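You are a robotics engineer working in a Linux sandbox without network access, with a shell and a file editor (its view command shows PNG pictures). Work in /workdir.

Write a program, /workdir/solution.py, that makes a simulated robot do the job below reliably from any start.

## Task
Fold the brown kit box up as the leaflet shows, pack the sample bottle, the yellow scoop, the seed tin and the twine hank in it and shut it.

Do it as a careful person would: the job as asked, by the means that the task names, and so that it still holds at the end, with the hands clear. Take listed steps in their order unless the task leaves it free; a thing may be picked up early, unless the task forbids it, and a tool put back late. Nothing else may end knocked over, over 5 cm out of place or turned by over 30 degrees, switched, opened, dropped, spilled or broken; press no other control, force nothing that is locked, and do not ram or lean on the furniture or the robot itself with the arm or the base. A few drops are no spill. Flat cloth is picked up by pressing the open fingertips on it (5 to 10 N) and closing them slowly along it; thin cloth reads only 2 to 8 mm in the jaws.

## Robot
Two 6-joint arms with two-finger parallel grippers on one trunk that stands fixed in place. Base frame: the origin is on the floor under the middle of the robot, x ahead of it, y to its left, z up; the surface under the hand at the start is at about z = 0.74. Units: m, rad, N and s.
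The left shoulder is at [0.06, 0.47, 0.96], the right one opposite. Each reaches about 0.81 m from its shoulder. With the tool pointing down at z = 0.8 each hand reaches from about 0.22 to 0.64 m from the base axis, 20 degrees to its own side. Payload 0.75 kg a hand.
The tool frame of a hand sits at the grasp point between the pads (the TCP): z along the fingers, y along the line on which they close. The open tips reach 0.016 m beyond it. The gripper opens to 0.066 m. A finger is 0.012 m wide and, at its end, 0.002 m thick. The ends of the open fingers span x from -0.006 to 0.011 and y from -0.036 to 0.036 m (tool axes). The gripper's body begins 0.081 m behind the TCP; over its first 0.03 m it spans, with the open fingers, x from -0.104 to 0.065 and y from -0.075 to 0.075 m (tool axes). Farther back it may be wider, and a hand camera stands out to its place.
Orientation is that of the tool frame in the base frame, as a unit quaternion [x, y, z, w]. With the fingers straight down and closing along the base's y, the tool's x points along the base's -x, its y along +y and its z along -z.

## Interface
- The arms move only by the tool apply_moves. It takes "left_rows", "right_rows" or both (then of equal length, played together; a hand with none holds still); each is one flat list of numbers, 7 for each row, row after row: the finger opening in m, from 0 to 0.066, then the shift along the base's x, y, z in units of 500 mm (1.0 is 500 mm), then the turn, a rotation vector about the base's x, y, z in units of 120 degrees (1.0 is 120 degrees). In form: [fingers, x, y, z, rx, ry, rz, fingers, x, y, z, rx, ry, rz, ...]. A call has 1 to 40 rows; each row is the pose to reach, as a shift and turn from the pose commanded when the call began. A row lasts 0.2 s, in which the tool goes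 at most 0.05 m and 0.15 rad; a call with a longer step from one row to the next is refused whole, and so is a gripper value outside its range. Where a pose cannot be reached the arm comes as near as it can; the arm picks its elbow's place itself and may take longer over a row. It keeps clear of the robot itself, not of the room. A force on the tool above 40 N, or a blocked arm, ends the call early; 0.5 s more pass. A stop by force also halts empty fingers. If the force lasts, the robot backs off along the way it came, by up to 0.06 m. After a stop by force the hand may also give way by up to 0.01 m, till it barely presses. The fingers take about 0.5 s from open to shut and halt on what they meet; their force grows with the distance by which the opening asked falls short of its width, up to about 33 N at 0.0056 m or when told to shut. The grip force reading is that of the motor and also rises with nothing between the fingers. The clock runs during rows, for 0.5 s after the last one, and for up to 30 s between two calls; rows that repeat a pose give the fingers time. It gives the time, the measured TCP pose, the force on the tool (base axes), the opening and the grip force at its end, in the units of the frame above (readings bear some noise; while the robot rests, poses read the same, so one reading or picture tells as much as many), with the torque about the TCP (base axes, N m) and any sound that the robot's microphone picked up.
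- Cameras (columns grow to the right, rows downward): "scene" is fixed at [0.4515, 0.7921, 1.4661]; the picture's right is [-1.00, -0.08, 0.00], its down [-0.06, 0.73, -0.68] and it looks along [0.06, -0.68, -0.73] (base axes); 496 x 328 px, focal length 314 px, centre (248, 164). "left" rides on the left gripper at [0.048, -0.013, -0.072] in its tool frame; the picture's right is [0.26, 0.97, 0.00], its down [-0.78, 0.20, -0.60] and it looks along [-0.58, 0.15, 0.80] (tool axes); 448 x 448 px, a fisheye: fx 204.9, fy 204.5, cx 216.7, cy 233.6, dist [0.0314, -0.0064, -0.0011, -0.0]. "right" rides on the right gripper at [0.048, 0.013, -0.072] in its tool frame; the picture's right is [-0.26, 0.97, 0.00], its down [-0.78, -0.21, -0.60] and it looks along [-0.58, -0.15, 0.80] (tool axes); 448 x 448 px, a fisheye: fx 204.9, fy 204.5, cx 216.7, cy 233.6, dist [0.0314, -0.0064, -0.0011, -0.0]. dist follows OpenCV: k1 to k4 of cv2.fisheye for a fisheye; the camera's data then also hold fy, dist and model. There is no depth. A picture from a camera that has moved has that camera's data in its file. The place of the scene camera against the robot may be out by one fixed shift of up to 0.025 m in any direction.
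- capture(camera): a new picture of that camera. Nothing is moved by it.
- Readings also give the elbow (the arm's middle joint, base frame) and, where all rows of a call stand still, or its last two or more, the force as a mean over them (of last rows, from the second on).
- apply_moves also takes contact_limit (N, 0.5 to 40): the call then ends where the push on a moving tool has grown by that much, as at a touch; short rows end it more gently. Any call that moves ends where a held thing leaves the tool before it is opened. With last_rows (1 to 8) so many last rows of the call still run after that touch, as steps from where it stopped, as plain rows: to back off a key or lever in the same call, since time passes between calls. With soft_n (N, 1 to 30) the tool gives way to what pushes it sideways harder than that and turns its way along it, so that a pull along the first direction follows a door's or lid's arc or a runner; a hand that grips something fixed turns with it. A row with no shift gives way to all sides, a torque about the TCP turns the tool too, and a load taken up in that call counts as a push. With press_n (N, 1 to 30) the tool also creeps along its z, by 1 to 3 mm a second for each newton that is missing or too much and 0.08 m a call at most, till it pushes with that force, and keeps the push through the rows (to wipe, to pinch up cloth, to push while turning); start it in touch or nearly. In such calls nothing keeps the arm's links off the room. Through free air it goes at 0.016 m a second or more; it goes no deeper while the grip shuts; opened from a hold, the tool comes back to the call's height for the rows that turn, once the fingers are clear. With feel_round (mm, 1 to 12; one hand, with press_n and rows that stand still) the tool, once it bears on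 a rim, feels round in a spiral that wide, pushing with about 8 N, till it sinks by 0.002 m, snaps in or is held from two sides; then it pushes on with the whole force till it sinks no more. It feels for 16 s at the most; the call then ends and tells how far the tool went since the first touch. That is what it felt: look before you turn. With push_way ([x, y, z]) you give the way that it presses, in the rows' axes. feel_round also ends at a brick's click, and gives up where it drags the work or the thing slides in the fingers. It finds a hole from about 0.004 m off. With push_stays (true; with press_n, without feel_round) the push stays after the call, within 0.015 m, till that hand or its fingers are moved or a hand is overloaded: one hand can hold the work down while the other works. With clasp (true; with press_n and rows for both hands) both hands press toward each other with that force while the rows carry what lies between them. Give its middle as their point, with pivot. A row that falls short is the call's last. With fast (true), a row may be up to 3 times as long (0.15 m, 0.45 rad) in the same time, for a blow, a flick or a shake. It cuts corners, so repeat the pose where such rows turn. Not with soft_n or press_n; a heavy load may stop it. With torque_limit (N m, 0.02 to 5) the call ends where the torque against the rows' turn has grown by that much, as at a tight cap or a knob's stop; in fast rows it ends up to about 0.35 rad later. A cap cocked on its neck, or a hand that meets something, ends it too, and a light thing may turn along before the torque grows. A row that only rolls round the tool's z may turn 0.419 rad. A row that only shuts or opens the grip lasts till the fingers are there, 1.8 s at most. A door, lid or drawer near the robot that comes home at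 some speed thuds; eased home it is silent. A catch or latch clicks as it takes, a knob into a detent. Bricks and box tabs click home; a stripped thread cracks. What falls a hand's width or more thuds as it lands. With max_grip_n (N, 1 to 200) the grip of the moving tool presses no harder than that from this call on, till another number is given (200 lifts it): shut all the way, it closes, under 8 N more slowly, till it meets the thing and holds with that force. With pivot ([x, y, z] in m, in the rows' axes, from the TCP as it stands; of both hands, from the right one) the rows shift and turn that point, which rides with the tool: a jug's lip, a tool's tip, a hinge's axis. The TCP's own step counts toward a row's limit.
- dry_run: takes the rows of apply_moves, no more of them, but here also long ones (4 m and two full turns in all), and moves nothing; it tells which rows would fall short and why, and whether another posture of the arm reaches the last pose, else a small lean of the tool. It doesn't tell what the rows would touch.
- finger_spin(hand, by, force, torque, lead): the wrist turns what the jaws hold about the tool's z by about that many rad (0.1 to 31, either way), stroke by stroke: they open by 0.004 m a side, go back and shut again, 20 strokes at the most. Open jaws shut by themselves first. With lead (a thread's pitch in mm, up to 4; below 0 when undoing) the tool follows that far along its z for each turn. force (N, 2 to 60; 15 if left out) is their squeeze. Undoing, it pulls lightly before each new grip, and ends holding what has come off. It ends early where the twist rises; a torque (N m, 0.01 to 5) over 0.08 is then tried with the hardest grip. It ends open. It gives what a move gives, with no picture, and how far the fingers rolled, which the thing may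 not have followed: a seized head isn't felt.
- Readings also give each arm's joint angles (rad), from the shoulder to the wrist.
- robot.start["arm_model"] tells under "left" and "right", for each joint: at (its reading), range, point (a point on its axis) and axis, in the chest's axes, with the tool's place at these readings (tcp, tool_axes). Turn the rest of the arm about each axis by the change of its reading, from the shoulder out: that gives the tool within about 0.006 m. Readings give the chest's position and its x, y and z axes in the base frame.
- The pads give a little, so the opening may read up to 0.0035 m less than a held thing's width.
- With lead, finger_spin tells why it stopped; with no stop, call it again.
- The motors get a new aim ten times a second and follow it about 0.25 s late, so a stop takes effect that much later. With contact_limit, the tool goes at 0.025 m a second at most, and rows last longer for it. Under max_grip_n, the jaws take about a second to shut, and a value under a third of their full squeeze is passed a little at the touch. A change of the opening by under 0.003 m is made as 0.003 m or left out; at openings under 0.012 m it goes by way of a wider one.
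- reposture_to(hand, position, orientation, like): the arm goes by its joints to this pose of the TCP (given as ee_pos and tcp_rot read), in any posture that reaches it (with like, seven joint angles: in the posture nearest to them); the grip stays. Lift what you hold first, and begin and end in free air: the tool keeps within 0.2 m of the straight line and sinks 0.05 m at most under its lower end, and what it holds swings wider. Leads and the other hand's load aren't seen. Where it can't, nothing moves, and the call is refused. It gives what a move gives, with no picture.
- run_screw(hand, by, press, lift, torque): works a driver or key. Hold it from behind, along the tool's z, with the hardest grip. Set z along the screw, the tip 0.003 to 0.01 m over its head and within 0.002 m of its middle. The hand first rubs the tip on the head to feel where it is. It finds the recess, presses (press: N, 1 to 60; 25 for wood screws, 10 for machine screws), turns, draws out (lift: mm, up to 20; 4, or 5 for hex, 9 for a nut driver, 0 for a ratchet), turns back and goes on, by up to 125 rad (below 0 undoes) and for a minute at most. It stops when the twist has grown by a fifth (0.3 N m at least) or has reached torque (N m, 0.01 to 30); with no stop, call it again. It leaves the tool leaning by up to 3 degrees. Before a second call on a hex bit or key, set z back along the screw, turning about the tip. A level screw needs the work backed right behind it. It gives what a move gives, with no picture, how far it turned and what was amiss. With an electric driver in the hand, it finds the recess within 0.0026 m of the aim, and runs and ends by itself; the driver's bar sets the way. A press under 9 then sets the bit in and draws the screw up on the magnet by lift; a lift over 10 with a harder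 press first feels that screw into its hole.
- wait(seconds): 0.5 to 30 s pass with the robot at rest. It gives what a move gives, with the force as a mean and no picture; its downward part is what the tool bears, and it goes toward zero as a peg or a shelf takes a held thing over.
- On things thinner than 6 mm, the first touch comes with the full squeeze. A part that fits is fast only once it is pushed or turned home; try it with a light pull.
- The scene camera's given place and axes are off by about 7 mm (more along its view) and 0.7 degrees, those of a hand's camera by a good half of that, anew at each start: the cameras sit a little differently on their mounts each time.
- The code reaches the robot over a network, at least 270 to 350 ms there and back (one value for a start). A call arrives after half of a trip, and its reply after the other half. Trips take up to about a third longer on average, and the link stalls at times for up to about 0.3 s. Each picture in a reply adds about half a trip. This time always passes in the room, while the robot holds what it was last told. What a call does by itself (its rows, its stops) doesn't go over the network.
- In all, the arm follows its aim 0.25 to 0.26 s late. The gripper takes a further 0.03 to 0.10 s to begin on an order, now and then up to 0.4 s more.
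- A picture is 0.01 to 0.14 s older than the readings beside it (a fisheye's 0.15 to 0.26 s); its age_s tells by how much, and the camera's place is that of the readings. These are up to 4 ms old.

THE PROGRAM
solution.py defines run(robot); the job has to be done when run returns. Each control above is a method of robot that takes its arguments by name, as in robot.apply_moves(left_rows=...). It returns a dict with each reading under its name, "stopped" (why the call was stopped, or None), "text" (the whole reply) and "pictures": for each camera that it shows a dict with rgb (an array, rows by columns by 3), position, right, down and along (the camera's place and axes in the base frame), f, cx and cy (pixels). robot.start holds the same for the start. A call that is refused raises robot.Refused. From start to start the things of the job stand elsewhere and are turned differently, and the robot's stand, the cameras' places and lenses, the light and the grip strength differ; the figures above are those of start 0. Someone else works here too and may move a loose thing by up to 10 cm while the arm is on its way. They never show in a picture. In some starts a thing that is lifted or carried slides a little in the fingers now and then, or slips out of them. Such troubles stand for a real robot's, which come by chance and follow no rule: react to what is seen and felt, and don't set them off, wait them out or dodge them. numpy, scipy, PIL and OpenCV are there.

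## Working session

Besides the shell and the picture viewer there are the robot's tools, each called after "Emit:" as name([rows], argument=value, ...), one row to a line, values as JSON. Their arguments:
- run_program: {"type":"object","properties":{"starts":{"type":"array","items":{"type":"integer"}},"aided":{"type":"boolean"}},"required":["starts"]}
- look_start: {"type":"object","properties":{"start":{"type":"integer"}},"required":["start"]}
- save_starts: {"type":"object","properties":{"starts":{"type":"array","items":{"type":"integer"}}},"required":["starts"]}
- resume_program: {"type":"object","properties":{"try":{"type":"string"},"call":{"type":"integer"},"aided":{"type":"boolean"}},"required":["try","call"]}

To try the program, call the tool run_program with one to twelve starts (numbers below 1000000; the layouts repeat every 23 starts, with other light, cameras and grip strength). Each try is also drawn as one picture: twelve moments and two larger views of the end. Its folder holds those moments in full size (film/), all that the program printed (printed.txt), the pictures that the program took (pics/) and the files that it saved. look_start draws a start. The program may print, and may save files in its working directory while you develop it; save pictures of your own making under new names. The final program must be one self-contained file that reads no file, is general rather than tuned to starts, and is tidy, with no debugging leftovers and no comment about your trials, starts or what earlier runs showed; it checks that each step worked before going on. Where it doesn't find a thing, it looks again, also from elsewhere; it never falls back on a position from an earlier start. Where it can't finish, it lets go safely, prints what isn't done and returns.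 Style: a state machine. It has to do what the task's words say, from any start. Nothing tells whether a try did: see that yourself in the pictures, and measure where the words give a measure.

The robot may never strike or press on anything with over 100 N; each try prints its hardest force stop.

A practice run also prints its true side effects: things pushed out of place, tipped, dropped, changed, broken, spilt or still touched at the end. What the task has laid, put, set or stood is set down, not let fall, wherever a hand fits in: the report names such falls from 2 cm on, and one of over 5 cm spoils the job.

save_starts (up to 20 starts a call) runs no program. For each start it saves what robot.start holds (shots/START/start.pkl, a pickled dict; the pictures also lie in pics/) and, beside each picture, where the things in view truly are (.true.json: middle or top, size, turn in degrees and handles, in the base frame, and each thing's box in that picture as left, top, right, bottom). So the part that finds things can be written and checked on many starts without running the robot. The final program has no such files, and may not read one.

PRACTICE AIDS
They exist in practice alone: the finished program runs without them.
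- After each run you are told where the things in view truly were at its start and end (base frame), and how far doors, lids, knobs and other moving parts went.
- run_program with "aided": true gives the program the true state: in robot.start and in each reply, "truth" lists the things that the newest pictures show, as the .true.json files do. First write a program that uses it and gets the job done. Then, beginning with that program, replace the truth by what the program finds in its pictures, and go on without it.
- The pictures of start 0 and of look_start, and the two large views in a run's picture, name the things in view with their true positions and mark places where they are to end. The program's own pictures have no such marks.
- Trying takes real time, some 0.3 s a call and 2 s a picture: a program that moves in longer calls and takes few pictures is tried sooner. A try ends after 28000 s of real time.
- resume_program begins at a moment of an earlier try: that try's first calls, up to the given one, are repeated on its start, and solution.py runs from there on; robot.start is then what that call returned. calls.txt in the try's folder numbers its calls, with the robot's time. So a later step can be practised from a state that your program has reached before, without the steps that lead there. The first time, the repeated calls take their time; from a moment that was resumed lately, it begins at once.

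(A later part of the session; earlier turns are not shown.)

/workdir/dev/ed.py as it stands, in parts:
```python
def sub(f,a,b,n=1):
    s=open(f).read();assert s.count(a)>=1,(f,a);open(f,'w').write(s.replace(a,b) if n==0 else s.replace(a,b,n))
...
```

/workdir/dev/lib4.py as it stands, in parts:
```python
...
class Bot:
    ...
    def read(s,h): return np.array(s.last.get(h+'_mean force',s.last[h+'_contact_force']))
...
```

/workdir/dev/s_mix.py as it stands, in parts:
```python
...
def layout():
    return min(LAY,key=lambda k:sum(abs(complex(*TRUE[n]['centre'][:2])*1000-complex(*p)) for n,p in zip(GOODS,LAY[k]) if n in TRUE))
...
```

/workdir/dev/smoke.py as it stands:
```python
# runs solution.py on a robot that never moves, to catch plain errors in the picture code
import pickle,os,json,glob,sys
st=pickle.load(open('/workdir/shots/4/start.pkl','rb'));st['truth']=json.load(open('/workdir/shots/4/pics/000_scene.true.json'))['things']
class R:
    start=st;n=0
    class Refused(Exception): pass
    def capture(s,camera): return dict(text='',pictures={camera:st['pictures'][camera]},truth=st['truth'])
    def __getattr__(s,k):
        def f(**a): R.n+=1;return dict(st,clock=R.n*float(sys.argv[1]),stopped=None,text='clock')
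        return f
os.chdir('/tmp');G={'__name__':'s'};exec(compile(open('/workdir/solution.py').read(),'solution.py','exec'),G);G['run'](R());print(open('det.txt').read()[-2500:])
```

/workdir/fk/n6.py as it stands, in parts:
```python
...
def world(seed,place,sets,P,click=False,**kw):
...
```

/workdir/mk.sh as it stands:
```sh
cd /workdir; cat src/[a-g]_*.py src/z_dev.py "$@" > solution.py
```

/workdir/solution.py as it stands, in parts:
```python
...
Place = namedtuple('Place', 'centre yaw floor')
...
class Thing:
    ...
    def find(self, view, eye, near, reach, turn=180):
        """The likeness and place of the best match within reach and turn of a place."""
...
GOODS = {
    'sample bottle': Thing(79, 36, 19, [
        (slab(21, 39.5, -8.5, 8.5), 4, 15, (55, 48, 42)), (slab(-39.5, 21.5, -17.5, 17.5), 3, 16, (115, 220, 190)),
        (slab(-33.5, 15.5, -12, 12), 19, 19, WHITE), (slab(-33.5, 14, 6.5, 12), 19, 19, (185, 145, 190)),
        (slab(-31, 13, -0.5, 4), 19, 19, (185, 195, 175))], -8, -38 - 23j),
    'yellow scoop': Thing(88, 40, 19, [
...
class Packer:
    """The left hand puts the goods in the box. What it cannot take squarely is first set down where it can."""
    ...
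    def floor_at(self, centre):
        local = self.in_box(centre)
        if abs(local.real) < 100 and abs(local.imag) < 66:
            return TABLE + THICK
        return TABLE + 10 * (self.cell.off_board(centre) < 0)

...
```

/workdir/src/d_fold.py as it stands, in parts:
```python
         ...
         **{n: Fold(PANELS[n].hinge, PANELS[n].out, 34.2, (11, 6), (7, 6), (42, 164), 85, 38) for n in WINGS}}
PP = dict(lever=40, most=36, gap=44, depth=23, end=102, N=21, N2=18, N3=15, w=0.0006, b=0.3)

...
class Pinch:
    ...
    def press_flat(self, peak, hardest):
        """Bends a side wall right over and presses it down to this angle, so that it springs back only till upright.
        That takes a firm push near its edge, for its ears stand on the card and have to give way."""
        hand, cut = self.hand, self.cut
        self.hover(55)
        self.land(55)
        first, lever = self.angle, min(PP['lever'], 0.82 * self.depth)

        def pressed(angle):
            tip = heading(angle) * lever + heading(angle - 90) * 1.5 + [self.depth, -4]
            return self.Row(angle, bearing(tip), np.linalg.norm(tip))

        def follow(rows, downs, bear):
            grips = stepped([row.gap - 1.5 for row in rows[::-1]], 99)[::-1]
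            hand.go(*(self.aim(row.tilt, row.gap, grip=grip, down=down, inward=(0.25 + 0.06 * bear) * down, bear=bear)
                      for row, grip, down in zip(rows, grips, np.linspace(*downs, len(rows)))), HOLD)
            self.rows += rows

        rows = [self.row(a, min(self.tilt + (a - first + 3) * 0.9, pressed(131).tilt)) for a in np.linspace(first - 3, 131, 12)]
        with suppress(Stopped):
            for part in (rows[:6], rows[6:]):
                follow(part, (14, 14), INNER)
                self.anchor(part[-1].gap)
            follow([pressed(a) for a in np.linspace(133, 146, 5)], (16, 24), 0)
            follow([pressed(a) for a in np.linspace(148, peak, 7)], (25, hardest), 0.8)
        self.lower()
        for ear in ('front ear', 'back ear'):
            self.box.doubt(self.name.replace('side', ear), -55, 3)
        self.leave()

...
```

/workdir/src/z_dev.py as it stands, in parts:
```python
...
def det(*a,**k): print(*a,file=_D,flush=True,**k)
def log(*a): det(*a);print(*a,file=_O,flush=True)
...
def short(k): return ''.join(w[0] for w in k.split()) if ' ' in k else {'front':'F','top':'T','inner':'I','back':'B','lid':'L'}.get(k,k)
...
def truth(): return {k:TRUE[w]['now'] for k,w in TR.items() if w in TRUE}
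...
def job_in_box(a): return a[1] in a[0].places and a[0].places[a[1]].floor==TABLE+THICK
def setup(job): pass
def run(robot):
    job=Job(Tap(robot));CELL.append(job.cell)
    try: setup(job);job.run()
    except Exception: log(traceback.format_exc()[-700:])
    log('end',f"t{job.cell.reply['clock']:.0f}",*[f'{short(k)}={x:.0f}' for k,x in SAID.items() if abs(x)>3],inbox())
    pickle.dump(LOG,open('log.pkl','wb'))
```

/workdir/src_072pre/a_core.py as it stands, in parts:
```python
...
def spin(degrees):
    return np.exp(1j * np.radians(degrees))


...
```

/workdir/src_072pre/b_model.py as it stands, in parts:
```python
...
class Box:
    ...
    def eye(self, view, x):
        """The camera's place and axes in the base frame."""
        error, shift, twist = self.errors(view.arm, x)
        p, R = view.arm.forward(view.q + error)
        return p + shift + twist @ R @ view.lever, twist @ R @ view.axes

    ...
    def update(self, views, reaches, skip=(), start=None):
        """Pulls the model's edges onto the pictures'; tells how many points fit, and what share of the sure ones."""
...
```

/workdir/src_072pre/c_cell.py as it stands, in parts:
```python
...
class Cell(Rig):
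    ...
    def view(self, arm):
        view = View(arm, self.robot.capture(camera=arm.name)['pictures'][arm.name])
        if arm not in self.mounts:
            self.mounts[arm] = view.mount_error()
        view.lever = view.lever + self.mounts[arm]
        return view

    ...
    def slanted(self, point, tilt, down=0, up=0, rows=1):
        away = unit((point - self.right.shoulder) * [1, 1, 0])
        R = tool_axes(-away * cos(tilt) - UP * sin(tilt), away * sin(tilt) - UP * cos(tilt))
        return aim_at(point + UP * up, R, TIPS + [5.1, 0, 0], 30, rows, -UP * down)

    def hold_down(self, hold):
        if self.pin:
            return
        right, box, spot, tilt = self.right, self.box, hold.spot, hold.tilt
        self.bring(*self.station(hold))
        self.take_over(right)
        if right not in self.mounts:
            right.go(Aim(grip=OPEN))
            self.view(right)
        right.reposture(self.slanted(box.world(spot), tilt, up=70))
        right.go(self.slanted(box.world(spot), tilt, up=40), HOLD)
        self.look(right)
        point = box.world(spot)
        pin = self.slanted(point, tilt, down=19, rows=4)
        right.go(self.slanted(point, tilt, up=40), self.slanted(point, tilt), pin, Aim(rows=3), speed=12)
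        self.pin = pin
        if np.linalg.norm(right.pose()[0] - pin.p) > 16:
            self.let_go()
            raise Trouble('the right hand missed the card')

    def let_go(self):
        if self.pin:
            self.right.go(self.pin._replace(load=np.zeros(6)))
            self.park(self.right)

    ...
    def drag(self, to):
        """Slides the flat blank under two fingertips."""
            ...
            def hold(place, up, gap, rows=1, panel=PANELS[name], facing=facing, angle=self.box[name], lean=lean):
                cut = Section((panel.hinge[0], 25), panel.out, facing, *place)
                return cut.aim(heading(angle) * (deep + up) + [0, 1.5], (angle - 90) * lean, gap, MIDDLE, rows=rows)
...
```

```bash
cd /workdir; cat dev/gd5.py; cat dev/gd0.py | head -40; ls -la runs/069_start3 | head; for s in 19 10; do echo == $s; cut -c1-150 runs/069_start$s/out.txt | head -14; grep "^ #" runs/069_start$s/det.txt | head -24 | cut -c1-120; done
```

```text
from gd0 import *
import time
for k in range(23):
    c,v,T=shot(k);g=[T[n] for n in GOODS];m=np.mean([complex(*t['centre'][:2]) for t in g])*1000;t0=time.time()
    c.board=Place(m,g[0]['yaw'],750);c.box.x[6+NUMBER['back']]=42
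    for n in SIDES+FRONT_EARS+BACK_EARS+WINGS+('front','top','inner'): c.box.x[6+NUMBER[n]]=90
    s=c.station(BY_RIDGE);c.box.moved(*s,1);P=Packer(c);out=[f'{s[0].real:.0f},{s[0].imag:.0f},{s[1]:.0f}']
    P.places={n:Place(complex(*T[n]['centre'][:2])*1000,T[n]['yaw'],750) for n in GOODS}
    try:
      for _ in range(9):
        loose=[n for n in GOODS if n not in P.packed]
        if not loose: break
        n=P.next_good();st,arm,gr,fin=P.plan(n)
        if fin: P.packed.add(n);P.places[n]=P.slots(n)[0];out.append(f'L{gr.lean}')
        else: r=P.places[n]=P.relay_place(n,arm,gr);out.append(f'{arm.name[0]}{gr.lean}/{gr.skew}>{r.centre.real:.0f},{r.centre.imag:.0f}'+'b'*int(r.floor>745))
    except Trouble as t: out.append(str(t))
    print(k,*out,f'{time.time()-t0:.1f}s')
import sys,json,glob,pickle;sys.path.insert(0,'/workdir/dev')
import numpy as np,cv2
G={}
for f in sorted(glob.glob('/workdir/src/[a-f]_*.py')): exec(compile(open(f).read(),f,'exec'),G)
globals().update({k:v for k,v in G.items() if not k.startswith('__')})
class R0:
    def __init__(s,st): s.start=st
def shot(k,cam='right'):
    st=pickle.load(open(f'/workdir/shots/{k}/start.pkl','rb'));c=Cell(R0(st));v=View(getattr(c,cam),st['pictures'][cam]);T={}
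    for f in glob.glob(f'/workdir/shots/{k}/pics/*.true.json'):
        for t in json.load(open(f))['things']: T[t['name']]=t
    v.lever=v.lever+v.mount_error()
    return c,v,T
def rect(c,v,centre,yaw,z,w,h,s=1,im=None):
    x,y=np.meshgrid(np.arange(-w,w,1/s),np.arange(h,-h,-1/s));q=centre+spin(yaw)*(x+1j*y)
    px=v.project(np.stack([q.real,q.imag,q.real*0+z],-1),c.box.eye(v,c.box.x)).astype(np.float32)
    return cv2.remap(v.rgb if im is None else im,px[...,0],px[...,1],cv2.INTER_CUBIC)
if __name__=='__main__':
    ims=[]
    for k in (0,2,4,5,6,9,12,14,16,19,21,22):
        c,v,T=shot(k);g=[T[n] for n in ('sample bottle','yellow scoop','seed tin','twine hank')]
        ims.append(rect(c,v,np.mean([complex(*t['centre'][:2]) for t in g])*1000,g[0]['yaw'],762,150,115,1.2))
    cv2.imwrite('/workdir/v/a.png',np.vstack([np.hstack(ims[i:i+4]) for i in (0,4,8)])[...,::-1])
total 1568
drwxr-xr-x   2 agent agent    4096 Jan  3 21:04 .
drwxr-xr-x 124 agent agent    4096 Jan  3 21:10 ..
-rw-r--r--   1 agent agent    4877 Jan  1  1970 calls.txt
-rw-r--r--   1 agent agent   14736 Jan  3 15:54 det.txt
-rw-r--r--   1 agent agent 1445780 Jan  1  1970 film.png
-rw-r--r--   1 agent agent    1696 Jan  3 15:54 out.txt
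-rw-r--r--   1 agent agent       0 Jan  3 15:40 printed.txt
-rw-r--r--   1 agent agent  121754 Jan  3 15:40 solution.py
== 19
layout 19
drag  c9 t20+11 
RECOVER the seed tin is not where a hand can take it
survey  c21 t57+6 
RECOVER the seed tin is not where a hand can take it
survey  c30 t83+2 
RECOVER the seed tin is not where a hand can take it
survey  c39 t104+2 
RECOVER the seed tin is not where a hand can take it
survey  c48 t126+2 
RECOVER the seed tin is not where a hand can take it
survey  c57 t147+2 
RECOVER the seed tin is not where a hand can take it
survey  c66 t167+2 
 #0 find_things  447,165,-36 d-4,-4,-0 t0 2.8s
 #1 find_board  board 0.39 396,171,53,750 r250 d-156,397,26 z748 t0
 #2 find_board  board 0.70 550,-223,25,750 r250 d-2,3,-2 z748 t0
 #3 drag  450,168,-36 d-1,-1,0 t0 0.2s
 #4 drag  413,279,-40 d-2,1,1 t0 0.2s
 #5 spot bottle 0.84 490,-200,26,750 r190 d-1,6,-1 z759 t0
 #5 spot  scoop 0.84 587,-153,25,750 r190 d1,6,-2 z759 t0
 #5 spot ed tin 0.81 519,-281,25,750 r190 d-2,5,-2 z759 t0
 #5 spot e hank 0.75 621,-232,26,750 r190 d1,5,-1 z759 t0
 #6 spot ed tin 0.64 520,-284,26,750 r35 d-1,2,-1 z759 t0
 #6 spot ed tin 0.64 520,-284,26,750 r130 d-1,2,-1 z759 t0
 #7 survey  413,278,-41 d-2,-0,0 t0 0.2s
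 #8 spot ed tin 0.80 519,-282,25,750 r190 d-2,4,-2 z759 t0
 #9 spot ed tin 0.64 520,-284,25,750 r35 d-1,2,-2 z759 t0
 #9 spot ed tin 0.64 520,-284,25,750 r130 d-1,2,-2 z759 t0
 #10 survey  413,278,-41 d-2,0,0 t0 0.2s
 #11 spot ed tin 0.80 519,-281,25,750 r190 d-2,5,-2 z759 t0
 #12 spot ed tin 0.64 520,-284,25,750 r35 d-1,2,-2 z759 t0
 #12 spot ed tin 0.64 520,-284,25,750 r130 d-1,2,-2 z759 t0
 #13 survey  413,279,-41 d-2,1,0 t0 0.2s
 #14 spot ed tin 0.81 519,-281,25,750 r190 d-2,5,-2 z759 t0
 #15 spot ed tin 0.63 520,-284,25,750 r35 d-1,2,-2 z759 t0
 #15 spot ed tin 0.63 520,-284,25,750 r130 d-1,2,-2 z759 t0
 #16 survey  413,279,-41 d-2,1,0 t0 0.1s
== 10
layout 10
drag  c5 t9+11 
RECOVER the sample bottle is not where a hand can take it
survey  c21 t56+3 
RECOVER the sample bottle is not where a hand can take it
survey  c32 t80+3 
RECOVER the sample bottle is not where a hand can take it
survey  c45 t108+3 
RECOVER the sample bottle is not where a hand can take it
survey  c56 t132+3 
RECOVER the sample bottle is not where a hand can take it
survey  c69 t160+3 
put yellow scoop l(0,0,0) c80 t186+12 ttle:-189,-158,19,-32 coop:37,25,12,0  tin:-241,-225,19,-32 hank:-147,-283,19,-32
RECOVER the sample bottle is not where a hand can take it
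 #0 find_things  368,323,29 d3,-4,-1 t0 2.6s
 #1 find_board  board 0.51 401,29,-3,750 r250 d-2,-4,-2 z748 t0
 #2 drag  367,323,29 d2,-4,-1 t0 0.2s
 #3 drag  454,296,27 d1,-4,-1 t0 0.2s
 #4 spot bottle 0.55 458,-119,55,750 r190 d98,-191,59 z759 t0
 #4 spot bottle 0.58 471,-122,65,740 r20 d111,-194,69 z759 t0
 #4 spot  scoop 0.75 463,67,-2,750 r190 d-3,2,2 z759 t0
 #4 spot ed tin 0.78 349,-17,0,750 r190 d3,-5,4 z759 t0
 #4 spot e hank 0.71 463,-16,-182,750 r190 d7,3,-178 z759 t0
 #5 spot bottle 0.69 332,254,-6,750 r190 d-28,182,-2 z759 t0
 #5 spot bottle 0.69 334,268,-6,740 r20 d-26,196,-2 z759 t0
 #6 spot bottle 0.17 352,236,-3,740 r35 d-8,164,1 z759 t0
 #6 spot bottle 0.55 370,308,92,740 r130 d10,236,96 z759 t0
 #6 spot bottle 0.58 382,311,111,743 r20 d22,239,115 z759 t0
 #7 survey  452,294,27 d-1,-6,-1 t0 0.2s
 #8 spot bottle 0.68 322,249,-9,750 r190 d-38,177,-5 z759 t0
 #8 spot bottle 0.68 324,262,-6,740 r20 d-36,190,-2 z759 t0
 #9 spot bottle 0.21 341,239,-13,740 r35 d-19,167,-9 z759 t0
 #9 spot bottle 0.54 400,152,-88,740 r130 d40,80,-84 z759 t0
 #10 survey  452,294,27 d-1,-6,-1 t0 0.2s
 #11 spot bottle 0.64 317,173,-4,750 r190 d-43,101,0 z759 t0
 #11 spot bottle 0.65 319,182,-8,740 r20 d-41,110,-4 z759 t0
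 #12 spot bottle 0.69 329,257,-10,750 r190 d-31,185,-6 z759 t0
 #12 spot bottle 0.68 333,273,-8,740 r20 d-27,201,-4 z759 t0
```

```bash
cd /workdir; cat runs/069_start{3,17,19,10}/det.txt | grep -E "^   c" | awk '{for(i=1;i<=NF;i++) if($i ~ /^F[0-9]/){split(substr($i,2),a,"/"); if(a[1]>22) print}}' | cut -c1-110 | head -20; grep -h "stopped" runs/069_start{3,17,19,10}/out.txt | sort | uniq -c; ls runs/*/log.pkl | tail; grep -n "class View" -A62 src/b_model.py; cat dev/rp.py | head -30; df -h /workdir | tail -1
```

```text
   c17 hover r 367,-13,81 301,-16,82 e3 F27/-1 g66.1/66/0
   c22 put r 306,-87,62 283,-114,62 e3 F25/-5 g35.3/0/10
   c44 hover r 455,-8,81 390,-14,81 e2 F24/-1 g65.7/66/0
   c49 put r 363,-46,66 335,-13,66 e2 F27/1 g42.9/0/10
   c56 hover l 371,-57,82 329,-6,83 e4 F23/1 g66.1/66/0
   c69 hover r 448,103,85 382,99,85 e6 F26/2 g66.1/66/0
   c74 put r 240,-76,61 217,-102,61 e4 F25/-5 g34.6/0/9
   c96 hover r 363,75,86 297,71,86 e6 F25/3 g66.1/66/0
   c100 pick r 338,66,63 302,63,63 e3 F24/-6 g36.1/0/10
   c12 hover r -166,-412,81 -212,-364,81 e2 F27/-1 g65.9/66/0
   c17 put r -244,-228,63 -271,-205,64 e2 F24/-4 g34.6/0/9
   c24 hover l -285,-195,72 -235,-237,73 e4 F24/-0 g65.9/66/0
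   c37 hover r -100,-464,83 -143,-415,83 e3 F28/0 g65.9/66/0
   c44 put r -214,-194,60 -232,-162,60 e6 F24/-6 g36.7/0/9
   c66 hover r -91,-340,83 -135,-291,83 e5 F25/2 g65.6/66/0
   c68 pick r -77,-351,16 -122,-303,16 e2 F26/5 g65.6/66/0
   c93 hover r -35,-407,84 -70,-351,84 e4 F25/4 g65.9/66/0
   c95 hover r -17,-415,90 -44,-355,90 e10 F23/-1 g65.9/66/0
   c98 rise r -20,-416,84 -47,-356,84 e3 F24/-4 g65.9/66/0
   c104 hover r -32,-403,87 -69,-348,87 e6 F23/4 g65.9/66/0
runs/067_start3/log.pkl
runs/068_start0/log.pkl
runs/068_start11/log.pkl
runs/068_start13/log.pkl
runs/068_start17/log.pkl
runs/068_start3/log.pkl
runs/068_start7/log.pkl
runs/070_start0/log.pkl
runs/071_start10/log.pkl
runs/071_start3/log.pkl
11:class View:
12-    """A picture of a hand's fisheye camera, with the joints that its arm read and its place on the tool."""
13-
14-    def __init__(self, arm, picture):
15-        self.arm, self.lens, self.rgb = arm, picture, picture['rgb']
16-        self.q = arm.read_joints()
17-        p, R = arm.forward(self.q)
18-        self.lever = R.T @ (np.array(picture['position']) * 1000 - p)
19-        self.axes = R.T @ np.array([picture['right'], picture['down'], picture['along']]).T
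20-        smooth = cv2.GaussianBlur(self.rgb.astype(np.float32), (0, 0), 0.7)
21-        self.warm = np.log((smooth[..., 0] + 25) / (smooth[..., 2] + 25))
22-        self.light = np.log(smooth.sum(2) + 60)
23-        total = self.rgb.sum(2)
24-        dark = (total < np.clip(0.45 * np.percentile(total, 75), 130, 230)) & (self.warm < 0.42)
25-        self.hidden = cv2.dilate(cv2.morphologyEx(np.uint8(dark), cv2.MORPH_OPEN, np.ones((8, 8))), np.ones((6, 6)))
26-
27-    @cached_property
28-    def without_fingers(self):
29-        parts = cv2.connectedComponents(self.hidden)[1]
30-        fingers = np.isin(parts, np.r_[parts[-1], parts[:, 0], parts[:, -1]]) & (parts > 0)
31-        return np.where(fingers[..., None], np.uint8(BLANK), self.rgb)
32-
33-    def project(self, points, camera):
34-        local = (points - camera[0]) @ camera[1]
35-        off = np.hypot(local[..., 0], local[..., 1])
36-        angle, k, lens = np.arctan2(off, local[..., 2]), self.lens['dist'], self.lens
37-        scale = angle * np.polyval([*k[::-1], 1], angle * angle) / np.maximum(off, 1e-9)
38-        return local[..., :2] * scale[..., None] * [lens['f'], lens['fy']] + [lens['cx'], lens['cy']]
39-
40-    def normals(self, points, along, outward, camera):
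41-        """Where points of edges show, and the edges' outward normals in the picture."""
42-        pixels = self.project(points, camera)
43-        normals = unit(self.project(points + along * 0.5, camera) - pixels)[:, ::-1] * [1, -1]
44-        facing = (normals * (self.project(points + outward * 0.5, camera) - pixels)).sum(1)
45-        return pixels, normals * np.sign(facing)[:, None]
46-
47-    def mount_error(self):
48-        """How far the camera sits off its given place, in the tool's axes, from where the open fingertips show."""
49-        fingers = np.array([[[1.4, -59.8, 16], [9.8, -33, 16], [-0.4, -33, 16], [-36.4, -46.1, 16]],
50-                            [[1.7, 68.9, 16], [9.8, 33, 16], [-0.4, 33, 16], [-32.1, 53.8, 16]]])
51-        edges = []
52-        for c in fingers * [1, -self.arm.side, 1]:
53-            c[:, 1] -= np.sign(c[1, 1]) * (OPEN - self.arm.gap) / 2
54-            for a, b, places in ((c[1], c[0], np.arange(1.5, 12)), (c[1], c[2], np.arange(2, 8.5, 0.6)),
55-                                 (c[2], c[3], np.arange(2, 14, 1.2))):
56-                along = unit(b - a)
57-                out = cross(along, UP) * np.sign(cross(along, UP) @ (a - c.mean(0)))
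58-                edges += [(a + along * t, along, out) for t in places]
59-        points, along, out = np.array(edges).transpose(1, 0, 2)
60-        camera = self.lever, self.axes
61-        normals = self.normals(points, along, out, camera)[1]
62-        total = self.rgb.astype(float).sum(2)
63-        light, total = gaussian_filter(np.log(total + 30), 0.6), gaussian_filter(total, 0.5)
64-        grid = np.arange(-9, 9.1)
65-        errors = np.stack(np.meshgrid(grid, grid, grid * 1.6), -1).reshape(-1, 3) @ camera[1].T
66-        pixels = self.project(points - errors[:, None], camera)
67-        contrast = sum((sample(light, pixels + d * normals) - sample(light, pixels - d * normals)).clip(-0.5, 0.7)
68-                       for d in (1, 2.5))
69-        error, across = errors[contrast.mean(1).argmax()], np.arange(-3, 3.01, 0.25)
70-        for _ in range(3):
71-            pixels = self.project(points - error, camera)
72-            profile = sample(total, pixels[:, None] + normals[:, None] * across[:, None])
73-            rise = np.gradient(profile, axis=1).clip(0) ** 2 + 1e-9
# replay helpers for logs of the src/ program
import pickle,glob,sys,os,numpy as np
G={'__name__':'rp'}
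for f in sorted(glob.glob('/workdir/src/[a-g]_*.py')): exec(compile(open(f).read(),f,'exec'),G)
globals().update({k:v for k,v in G.items() if not k.startswith('__')})
np.set_printoptions(precision=1,suppress=True,linewidth=200)
TR={'front':'front wall','top':'wall top','inner':'inner wall','back':'back wall','lid':'lid','flap':'lid flap',**{n:n.replace('wing','lid wing') for n in PANELS if ' ' in n}}
def short(k): return ''.join(w[0] for w in k.split()) if ' ' in k else {'front':'F','top':'T','inner':'I','back':'B','lid':'L'}.get(k,k)
class R0: pass
def load(run):
    L=pickle.load(open(f'/workdir/runs/{run}/log.pkl','rb'));T={};last=None
    for rec in L:
        now={t['name'].replace('brown kit box ',''):t for t in rec['truth'] or []};T.update(now);rec['T']=dict(T);rec['fresh']=set(now)
        b=now.get('brown kit box');rec['box']=None
        if b: rec['box']=(b['centre'][0]*1000,b['centre'][1]*1000,b['yaw'],b.get('tilt',0))
        elif 'inside top' in now:
            t=now['inside top'];y=np.radians(t['yaw']);rec['box']=(t['centre'][0]*1000+1.5*np.sin(y),t['centre'][1]*1000-1.5*np.cos(y),t['yaw'],t.get('tilt',0))
        rec['box']=last=rec['box'] or last
        rec['ang']={k:T[w]['now'] for k,w in TR.items() if w in T}
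    return L
def view_of(rec):
    rig=R0();rig.reply=rec['last'];arm=Arm(rig,rec['cam']);v=View(arm,rec['pic']);v.lever=v.lever+rec['mount'];return v
def true_x(rec,x):
    x=x.copy();x[:2]=rec['box'][:2];x[2:5]=TABLE,0,0;x[5]+=wrap(rec['box'][2]-x[5])
    for k,a in rec['ang'].items(): x[6+NUMBER[k]]=a
    return x
def draw(v,box,x,scale=2,colour=(0,255,0),im=None):
    if im is None: im=cv2.resize(v.rgb[...,::-1],None,fx=scale,fy=scale,interpolation=cv2.INTER_CUBIC)
    rows,px,n,kind=box.edges(v,x)
    for p,k in zip(px,kind): cv2.circle(im,tuple(np.int32((p+0.5)*scale)),1,colour,-1)
/dev/vda        252G  2.8G   79G   4% /
```

```bash
cd /workdir && cat > /tmp/e1.py <<'EOF'
import sys;sys.path.insert(0,'dev')
from ed import *
f='src/d_fold.py'
sub(f,'''            follow([pressed(a) for a in np.linspace(148, peak, 7)], (25, hardest), 0.8)
''','''            if lever > 39:
                follow([pressed(a) for a in np.linspace(148, peak, 7)], (25, hardest), 0.8)
''')
sub(f,"min(PP['lever'], 0.82 * self.depth)","min(40, 0.82 * self.depth)")
sub(f,"lever=40, most=36, ","")
sub('src/c_cell.py','''        if self.pin:
            return
        right, box, spot, tilt = self.right, self.box, hold.spot, hold.tilt
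''','''        right, box, spot, tilt = self.right, self.box, hold.spot, hold.tilt
        if self.pin and np.linalg.norm(self.pin.p - self.slanted(box.world(spot), tilt).p) < 30:
            return
        self.let_go()
''')
sub('src/z_dev.py',"    pickle.dump(LOG,open('log.pkl','wb'))","""    for r in LOG: r['pic']=dict(r['pic'],rgb=cv2.imencode('.jpg',r['pic']['rgb'][...,::-1],[1,95,cv2.IMWRITE_JPEG_SAMPLING_FACTOR,cv2.IMWRITE_JPEG_SAMPLING_FACTOR_444])[1])
    pickle.dump(LOG,open('log.pkl','wb'))""")
sub('src/z_dev.py',"    except Exception: log(traceback","    except SystemError as e: log('ABORT',e)\n    except Exception: log(traceback")
sub('dev/rp.py',"    for rec in L:\n","    for rec in L:\n        if rec['pic']['rgb'].ndim<3: rec['pic']['rgb']=np.ascontiguousarray(cv2.imdecode(rec['pic']['rgb'],1)[...,::-1])\n")
s=open('dev/s_mix.py').read()
s=s[:s.index('def setup')]
open('dev/lay.py','w').write(s)
open('dev/s_mix.py','w').write('''
_spot=Packer.spot
def _sp(s,view,name,near,reach,turn=180):
    ok=_spot(s,view,name,near,reach,turn);t=next((t for t in view.rec['truth'] or [] if t['name']==name),None)
    c=complex(*TRUE[name]['centre'][:2])*1000
    if ok and abs(s.places[name].centre-c)<20: return True
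    s.places.pop(name,None)
    if t and abs(c-near.centre)<min(reach,150):
        l,p=GOODS[name].find(view,s.box.eye(view,s.box.x),Place(c,t['yaw'],s.floor_at(c)),8,0);det('  helped',name)
        if l>0.4: s.places[name]=p;return True
    return False
Packer.spot=_sp
def limit(owner,name,most):
    f=getattr(owner,name);n=[0]
    def _w(*a,**k):
        n[0]+=1
        if n[0]>most: raise SystemError('too many '+name)
        return f(*a,**k)
    setattr(owner,name,_w)
def setup(job):
    OPT['cap']=1250;log('layout',layout())
    limit(Job,'recover',6);limit(RollOver,'roll',2);limit(Shutting,'shut',2);limit(Pinch,'press_flat',7);limit(Pinch,'fold_up',14)
    if layout() not in (19,10): return
    OPT['cap']=330
    def raise_sides():
        """x"""
        c=job.cell;to=430+340j-spin(job.box.yaw)*50j
        if abs(job.box.centre-to)>25: c.drag(to)
        return job.pack
    job.raise_sides=raise_sides;job.shut_lid=None
''')
EOF
python /tmp/e1.py; bash mk.sh dev/lay.py dev/s_mix.py; python dev/smoke.py 16 | tail -8; cd fk; time python n5.py "study([{}])"; cat ../src/e_lid.py
```

```text
 #34 hover  413,314,-35 d1,-8,-2 t0 ls=0(-7) 0.1s
   c103 hover l 39,-65,287 1,-11,283 e312 F1/0 g66.0/66/0 
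   c104 land l 39,-65,287 1,-11,283 e317 F1/0 g66.0/66/0 
 #35 land  413,314,-35 d1,-8,-2 t0 ls=0(-7) 0.1s
fold_up left side psi165 r287 c100 t1056+48 TROUBLE the fingertip missed the card
ABORT too many recover
end t1104 ttle:147,-307,19,46 coop:221,-230,19,46  tin:202,-372,19,46 hank:278,-293,19,46

{} -1/105 -1/109 -2/103 -1/108 -1/112 -1/105 -2/109 -1/112


# ------------------------------------------------------------------------------------------------ the lid
# Points are given in the section of the back wall's crease.
LID, FLAP = 122.8, 35.0


def lid_point(back, lid, s, off=THICK / 2):
    """A point s from the lid's crease, on its outer face."""
    return [0, 1.5] + 43.2 * heading(back) + s * heading(back + lid) + off * heading(back + lid - 90)


def flap_point(back, lid, flap, s, off=THICK / 2):
    return lid_point(back, lid, LID, 0) + s * heading(back + lid + flap) + off * heading(back + lid + flap - 90)


def slope(box):
    """By how much the lid stands open."""
    return 180 - box['back'] - box['lid']


def raise_back(cell):
    """Takes the flap by its faces and swings the lid up by it, till the back wall stands against the sides."""
    hand, box = cell.left, cell.box
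    first, lid, flap = box['back'], box['lid'], max(box['flap'], 45)

    def hold(cut, back, gap, up=0, rows=1, pull=0):
        cut.follow(box)
        return cut.aim(flap_point(back, lid + 2 * pull, flap, 17 + up, 0), min(back + lid + flap - 90, 36), gap, MIDDLE,
                       inward=pull, rows=rows)

    cut = cell.section((-50, 66.5), (0, 1), lambda cut: [hold(cut, back, 0) for back in np.linspace(first, 88, 5)])
    cell.approach(hand, lambda: hold(cut, first, 28, 45))
    hand.go(hold(cut, first, 28, 45), hold(cut, first, 28), hold(cut, first, 0, rows=2), Aim(rows=3), speed=16, grip_n=15)
    if not 0.8 < hand.gap < 7:
        raise Trouble('the flap is not in the jaws')
    box.doubt('back', first, 55)
    hand.go(*(hold(cut, back, 0, pull=min(back / 3, 3)) for back in np.linspace(first + 5, 88, 9)), HOLD, speed=16)
    hand.go(*(hold(cut, back, 0) for back in np.linspace(80, 38, 4)), hold(cut, 38, 28, rows=2), hold(cut, 38, 28, 45), HOLD,
            speed=16, grip_n=FULL_GRIP)
    cell.look(hand)


class Shutting:
    """The left hand pushes the lid over and then backs the box up from behind. The right one holds the lid down with
    its upper fingertip while the lower one bends the flap in behind the front wall. The left hand presses it flush."""
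    REST = 103  # how far from its crease the left fingertip bears on the lid

    def __init__(self, cell):
        self.cell, self.box, self.left, self.right = cell, cell.box, cell.left, cell.right
        self.cut = cell.section((-45, 66.5), (0, 1), lambda cut: [cut.aim(point, tilt, OPEN, OUTER) for point, tilt in (
            ((130, 120), 0), ((130, 50), 0), ((-20, 140), -6), ((-90, 90), -32), ((-95, 45), -25))])
        self.front = Section((25, 66.5), (0, 1), 1, self.box.centre, self.box.yaw)
        self.way = self.left.easiest((1, -1), lambda way: [self.behind(way, 28, 90), self.behind(way, -20, 30)])
        self.push = 1

    def angles(self):
        return np.array([self.box[name] for name in ('back', 'lid', 'flap')])

    def look(self, arm, expected=None, rocking=False):
        box = self.box
        if expected is not None:
            for name, angle, spread in zip(('back', 'lid', 'flap'), expected, (3, 4, 6)):
                box.assume(6 + NUMBER[name], angle, spread)
            box.doubts = {'lid': [{'lid': expected[1] + a, 'flap': expected[2] + b}
                                  for a in (-6, -3, 0, 3, 6) for b in (-15, -10, -5, 0, 5, 10, 15)]}
        self.cell.look(arm, rocking=rocking)
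        self.cut.follow(box)
        self.front.follow(box)

    def pushing(self, back, lid, clear=0, up=0, rows=1):
        """The left hand's outer finger bears on the lid's far edge, and with its tip on the face once that is past upright."""
        whole = back + lid
        tilt = min(np.interp(whole, [90, 108, 120, 133, 144], [0, -6, -14, -26, -32]), whole + self.box['flap'] - 100)
        point = lid_point(back, lid, self.REST)
        if whole < 90:
            point = lid_point(back, lid, LID + 1.5) + (np.interp(whole, [45, 78], [27, 21]) - up) * heading(tilt - 90)
        else:
            point = point + [0, up]
        force = 0 if clear else 2
        return self.cut.aim(point + clear * heading(tilt), tilt, OPEN, OUTER, rows=rows,
                            inward=force * sin(max(whole, 90)), down=-force * cos(max(whole, 90)))

    def poke(self, point, push=0, down=0, rows=1, tilt=44):
        return self.front.aim(point, tilt, 30, inward=-push, down=down, rows=rows)

    def behind(self, way, u, z, push=0, rows=1):
        """Both fingertips of the left hand against the back wall."""
        out = self.front.out
        R = tool_axes(way * (out * cos(28) - UP * sin(28)), -out * sin(28) - UP * cos(28))
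        return aim_at(self.front.origin + out * u + UP * z, R, TIPS - [5.1 * way, 0, 0], OPEN, rows, -out * push)

    def push_over(self):
        left, right, box = self.left, self.right, self.box

        def ready():
            self.cut.follow(box)
            return self.pushing(*self.angles()[:2], 12, 85)

        self.cell.approach(left, ready)
        back, lid, flap = self.angles()
        lids = np.linspace(lid + 7, max(56, lid + 7), 5)
        left.go(ready(), self.pushing(back, lid, 12), *(self.pushing(a, lid) for a in np.linspace(back, 85, 6)), speed=20)
        left.go(*(self.pushing(88, a) for a in lids), HOLD, speed=16)
        self.front.follow(box)
        pin, self.cell.pin = self.cell.pin._replace(load=np.zeros(6)), None
        right.go(pin, pin._replace(p=pin.p + UP * 4), pin._replace(p=pin.p + UP * 20 - self.front.out * 40),
                 self.poke((-172, 100)), HOLD)
        left.go(self.pushing(88, 65, rows=3), HOLD)
        self.look(right, (90, 62, flap))

    def take_over(self):
        """The right hand lands on the lid's front edge, and the left one goes round behind."""
        left, (back, lid, flap) = self.left, self.angles()
        touch, lower = flap_point(back, lid, flap, 22), (back, max(lid + 3, 155 - back), flap + 4)
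        self.right.go(self.poke((-165, touch[1] + 14), rows=2), self.poke(touch + [-5, 12], rows=2), self.poke(touch, rows=2),
                      self.poke(flap_point(*lower, 22), 1, 2, 3), HOLD, speed=16)
        p, R = left.aim[:2]
        if self.box.local(p)[1] < 60:
            left.go(Aim(p + UP * 30 + self.cut.out * 12, R, rows=3), Aim(p + UP * 30 + self.cut.out * 100, R))
        left.travel(self.behind(self.way, 28, 90), 0)
        self.look(left, lower)
        left.go(self.behind(self.way, 20, 32), self.behind(self.way, 3, 32, rows=3), HOLD)
        self.look(self.right)

    def bearing_point(self):
        """How far from its crease the right hand's lower fingertip bears on the flap."""
        now = self.angles()
        return np.clip((self.front.tips(self.right)[0] - flap_point(*now, 0)) @ heading(now.sum()), 14, 30)

    def squeeze(self, opening, flap, down):
        """Brings the lid to an opening and the flap to an angle: the right hand rises or sinks, the left slides the box."""
        now, along, out = self.angles(), self.bearing_point(), self.front.out
        goal = np.array([now[0], 180 - now[0] - opening, flap])
        more = 0.04 * (flap - now[2])
        paths = {self.left: [], self.right: []}
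        for part in np.linspace(0.2, 1, 5):
            inward, rise = flap_point(*now + (goal - now) * part, along) - flap_point(*now, along)
            back, push = 0.33 * rise, self.push + more * part
            paths[self.left].append(self.behind(self.way, 0, 0, push + 0.5)._replace(
                p=self.left.aim.p + out * (back - inward), R=self.left.aim.R))
            paths[self.right].append(self.poke((0, 0), push, down)._replace(
                p=self.right.aim.p + out * back + UP * rise, R=self.right.aim.R))
        self.push += more
        self.cell.move({arm: path + [HOLD] for arm, path in paths.items()})
        self.box.moved(self.box.centre + complex(*out[:2]) * (back - inward), self.box.yaw, 3)
        self.look(self.right, goal, True)

    def bend_in(self, spare):
        """Bends the flap till its edge will pass the inner wall with so much to spare."""
        for most in (76, 90, 98, *[112] * 5):
            reach = 123 + 43.2 * cos(self.box['back']) - spare
            needed = math.degrees(math.acos((reach ** 2 - LID ** 2 - FLAP ** 2) / (2 * LID * FLAP)))
            if self.box['flap'] > needed:
                return
            if self.box['flap'] < most - 4:
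                self.squeeze(22.5, min(needed + 2, most), 2)
        raise Trouble('the flap does not bend in')

    def sink(self):
        """Lowers the lid till the fingertip meets the ridge, and tells whether the flap has gone in."""
        for down in (3, 5):
            back, _, flap = self.angles()
            self.squeeze(min(np.arange(9, 14, 0.5), key=lambda opening: abs(
                flap_point(back, 180 - back - opening, flap, self.bearing_point())[1] - 48)), flap, down)
            if slope(self.box) < 14.5:
                return True
        return False

    def tuck(self):
        for spare in (2, 4.5, 7):
            self.bend_in(spare)
            if self.sink():
                break
        self.cell.move({self.left: [self.left.aim._replace(load=np.zeros(6), rows=4), HOLD], self.right: [
            self.poke((0, 0), 0, 4, 4)._replace(p=self.right.aim.p - self.front.out * 4, R=self.right.aim.R), HOLD]})
        self.left.go(self.behind(self.way, 28, 40), self.behind(self.way, 28, 100))
        self.box.loosen([0, 1, 5], [4, 4, 2])
        self.look(self.right, rocking=True)
        if slope(self.box) > 16.5:
            raise Trouble('the flap has not gone in')

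    def press(self):
        left, right, first = self.left, self.right, slope(self.box)

        def on(opening, down=0, rows=1):
            return self.cut.aim(lid_point(87, 93 - opening, 100), -25, 2, OUTER, down=down, rows=rows)

        left.travel(on(first + 16), 0)
        left.go(on(first, 2), on(first - 2, 3, 2), HOLD)
        if np.linalg.norm(right.aim.p - self.front.origin) < 200:
            tip = self.front.tips(right)[0]
            right.go(self.poke(tip + [-14, 12], rows=2), self.poke(tip + [-45, 45], tilt=36))
        for down in (4, 7, 10, 13, 16):
            if self.cut.tips(left)[1][1] > 46:
                left.go(on(0, down, 4), HOLD)
        left.go(on(0, rows=3), on(8, rows=3), on(35), Aim(grip=OPEN, rows=8))
        self.box.assume(6 + NUMBER['flap'], 85, 1)
        self.box.doubts = {'lid': [{'back': 87, 'lid': a} for a in range(73, 99, 3)] + SPRUNG}
        self.cell.look(right, left)

    def shut(self):
        try:
            if slope(self.box) > 45:
                self.push_over()
            if slope(self.box) > 14:
                self.take_over()
                self.tuck()
            self.press()
        except Trouble:
            self.box.doubts = {'lid': [{'back': 88, 'lid': a} for a in range(48, 97, 4)] + SPRUNG}
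            raise


SPRUNG = [{'back': back, 'lid': lid} for back in range(10, 80, 6) for lid in range(0, 60, 6)]
real	0m25.431s
user	0m49.854s
sys	0m0.160s
```

```bash
cd /workdir && cat >> dev/lay.py <<'EOF'
_LAST={}
def _more():
    now=truth();ch=[f'{short(k)}{a:.0f}' for k,a in now.items() if abs(a-_LAST.get(k,0))>1.5];_LAST.update({k:a for k,a in now.items() if abs(a-_LAST.get(k,0))>1.5})
    b=TRUE.get('brown kit box')
    if b:
        c=complex(*b['centre'][:2])*1000;d=(c-_LAST.get('c',c))/spin(b['yaw']);_LAST['c']=c
        if abs(d)>2.5: ch.append(f'mv{d.real:.0f},{d.imag:.0f}')
    return ' '.join(ch)
OPT['more']=_more
EOF
bash mk.sh dev/lay.py dev/s_mix.py; python dev/smoke.py 16 | tail -3
```

```text
ABORT too many recover
end t1104 ttle:147,-307,19,46 coop:221,-230,19,46  tin:202,-372,19,46 hank:278,-293,19,46
```

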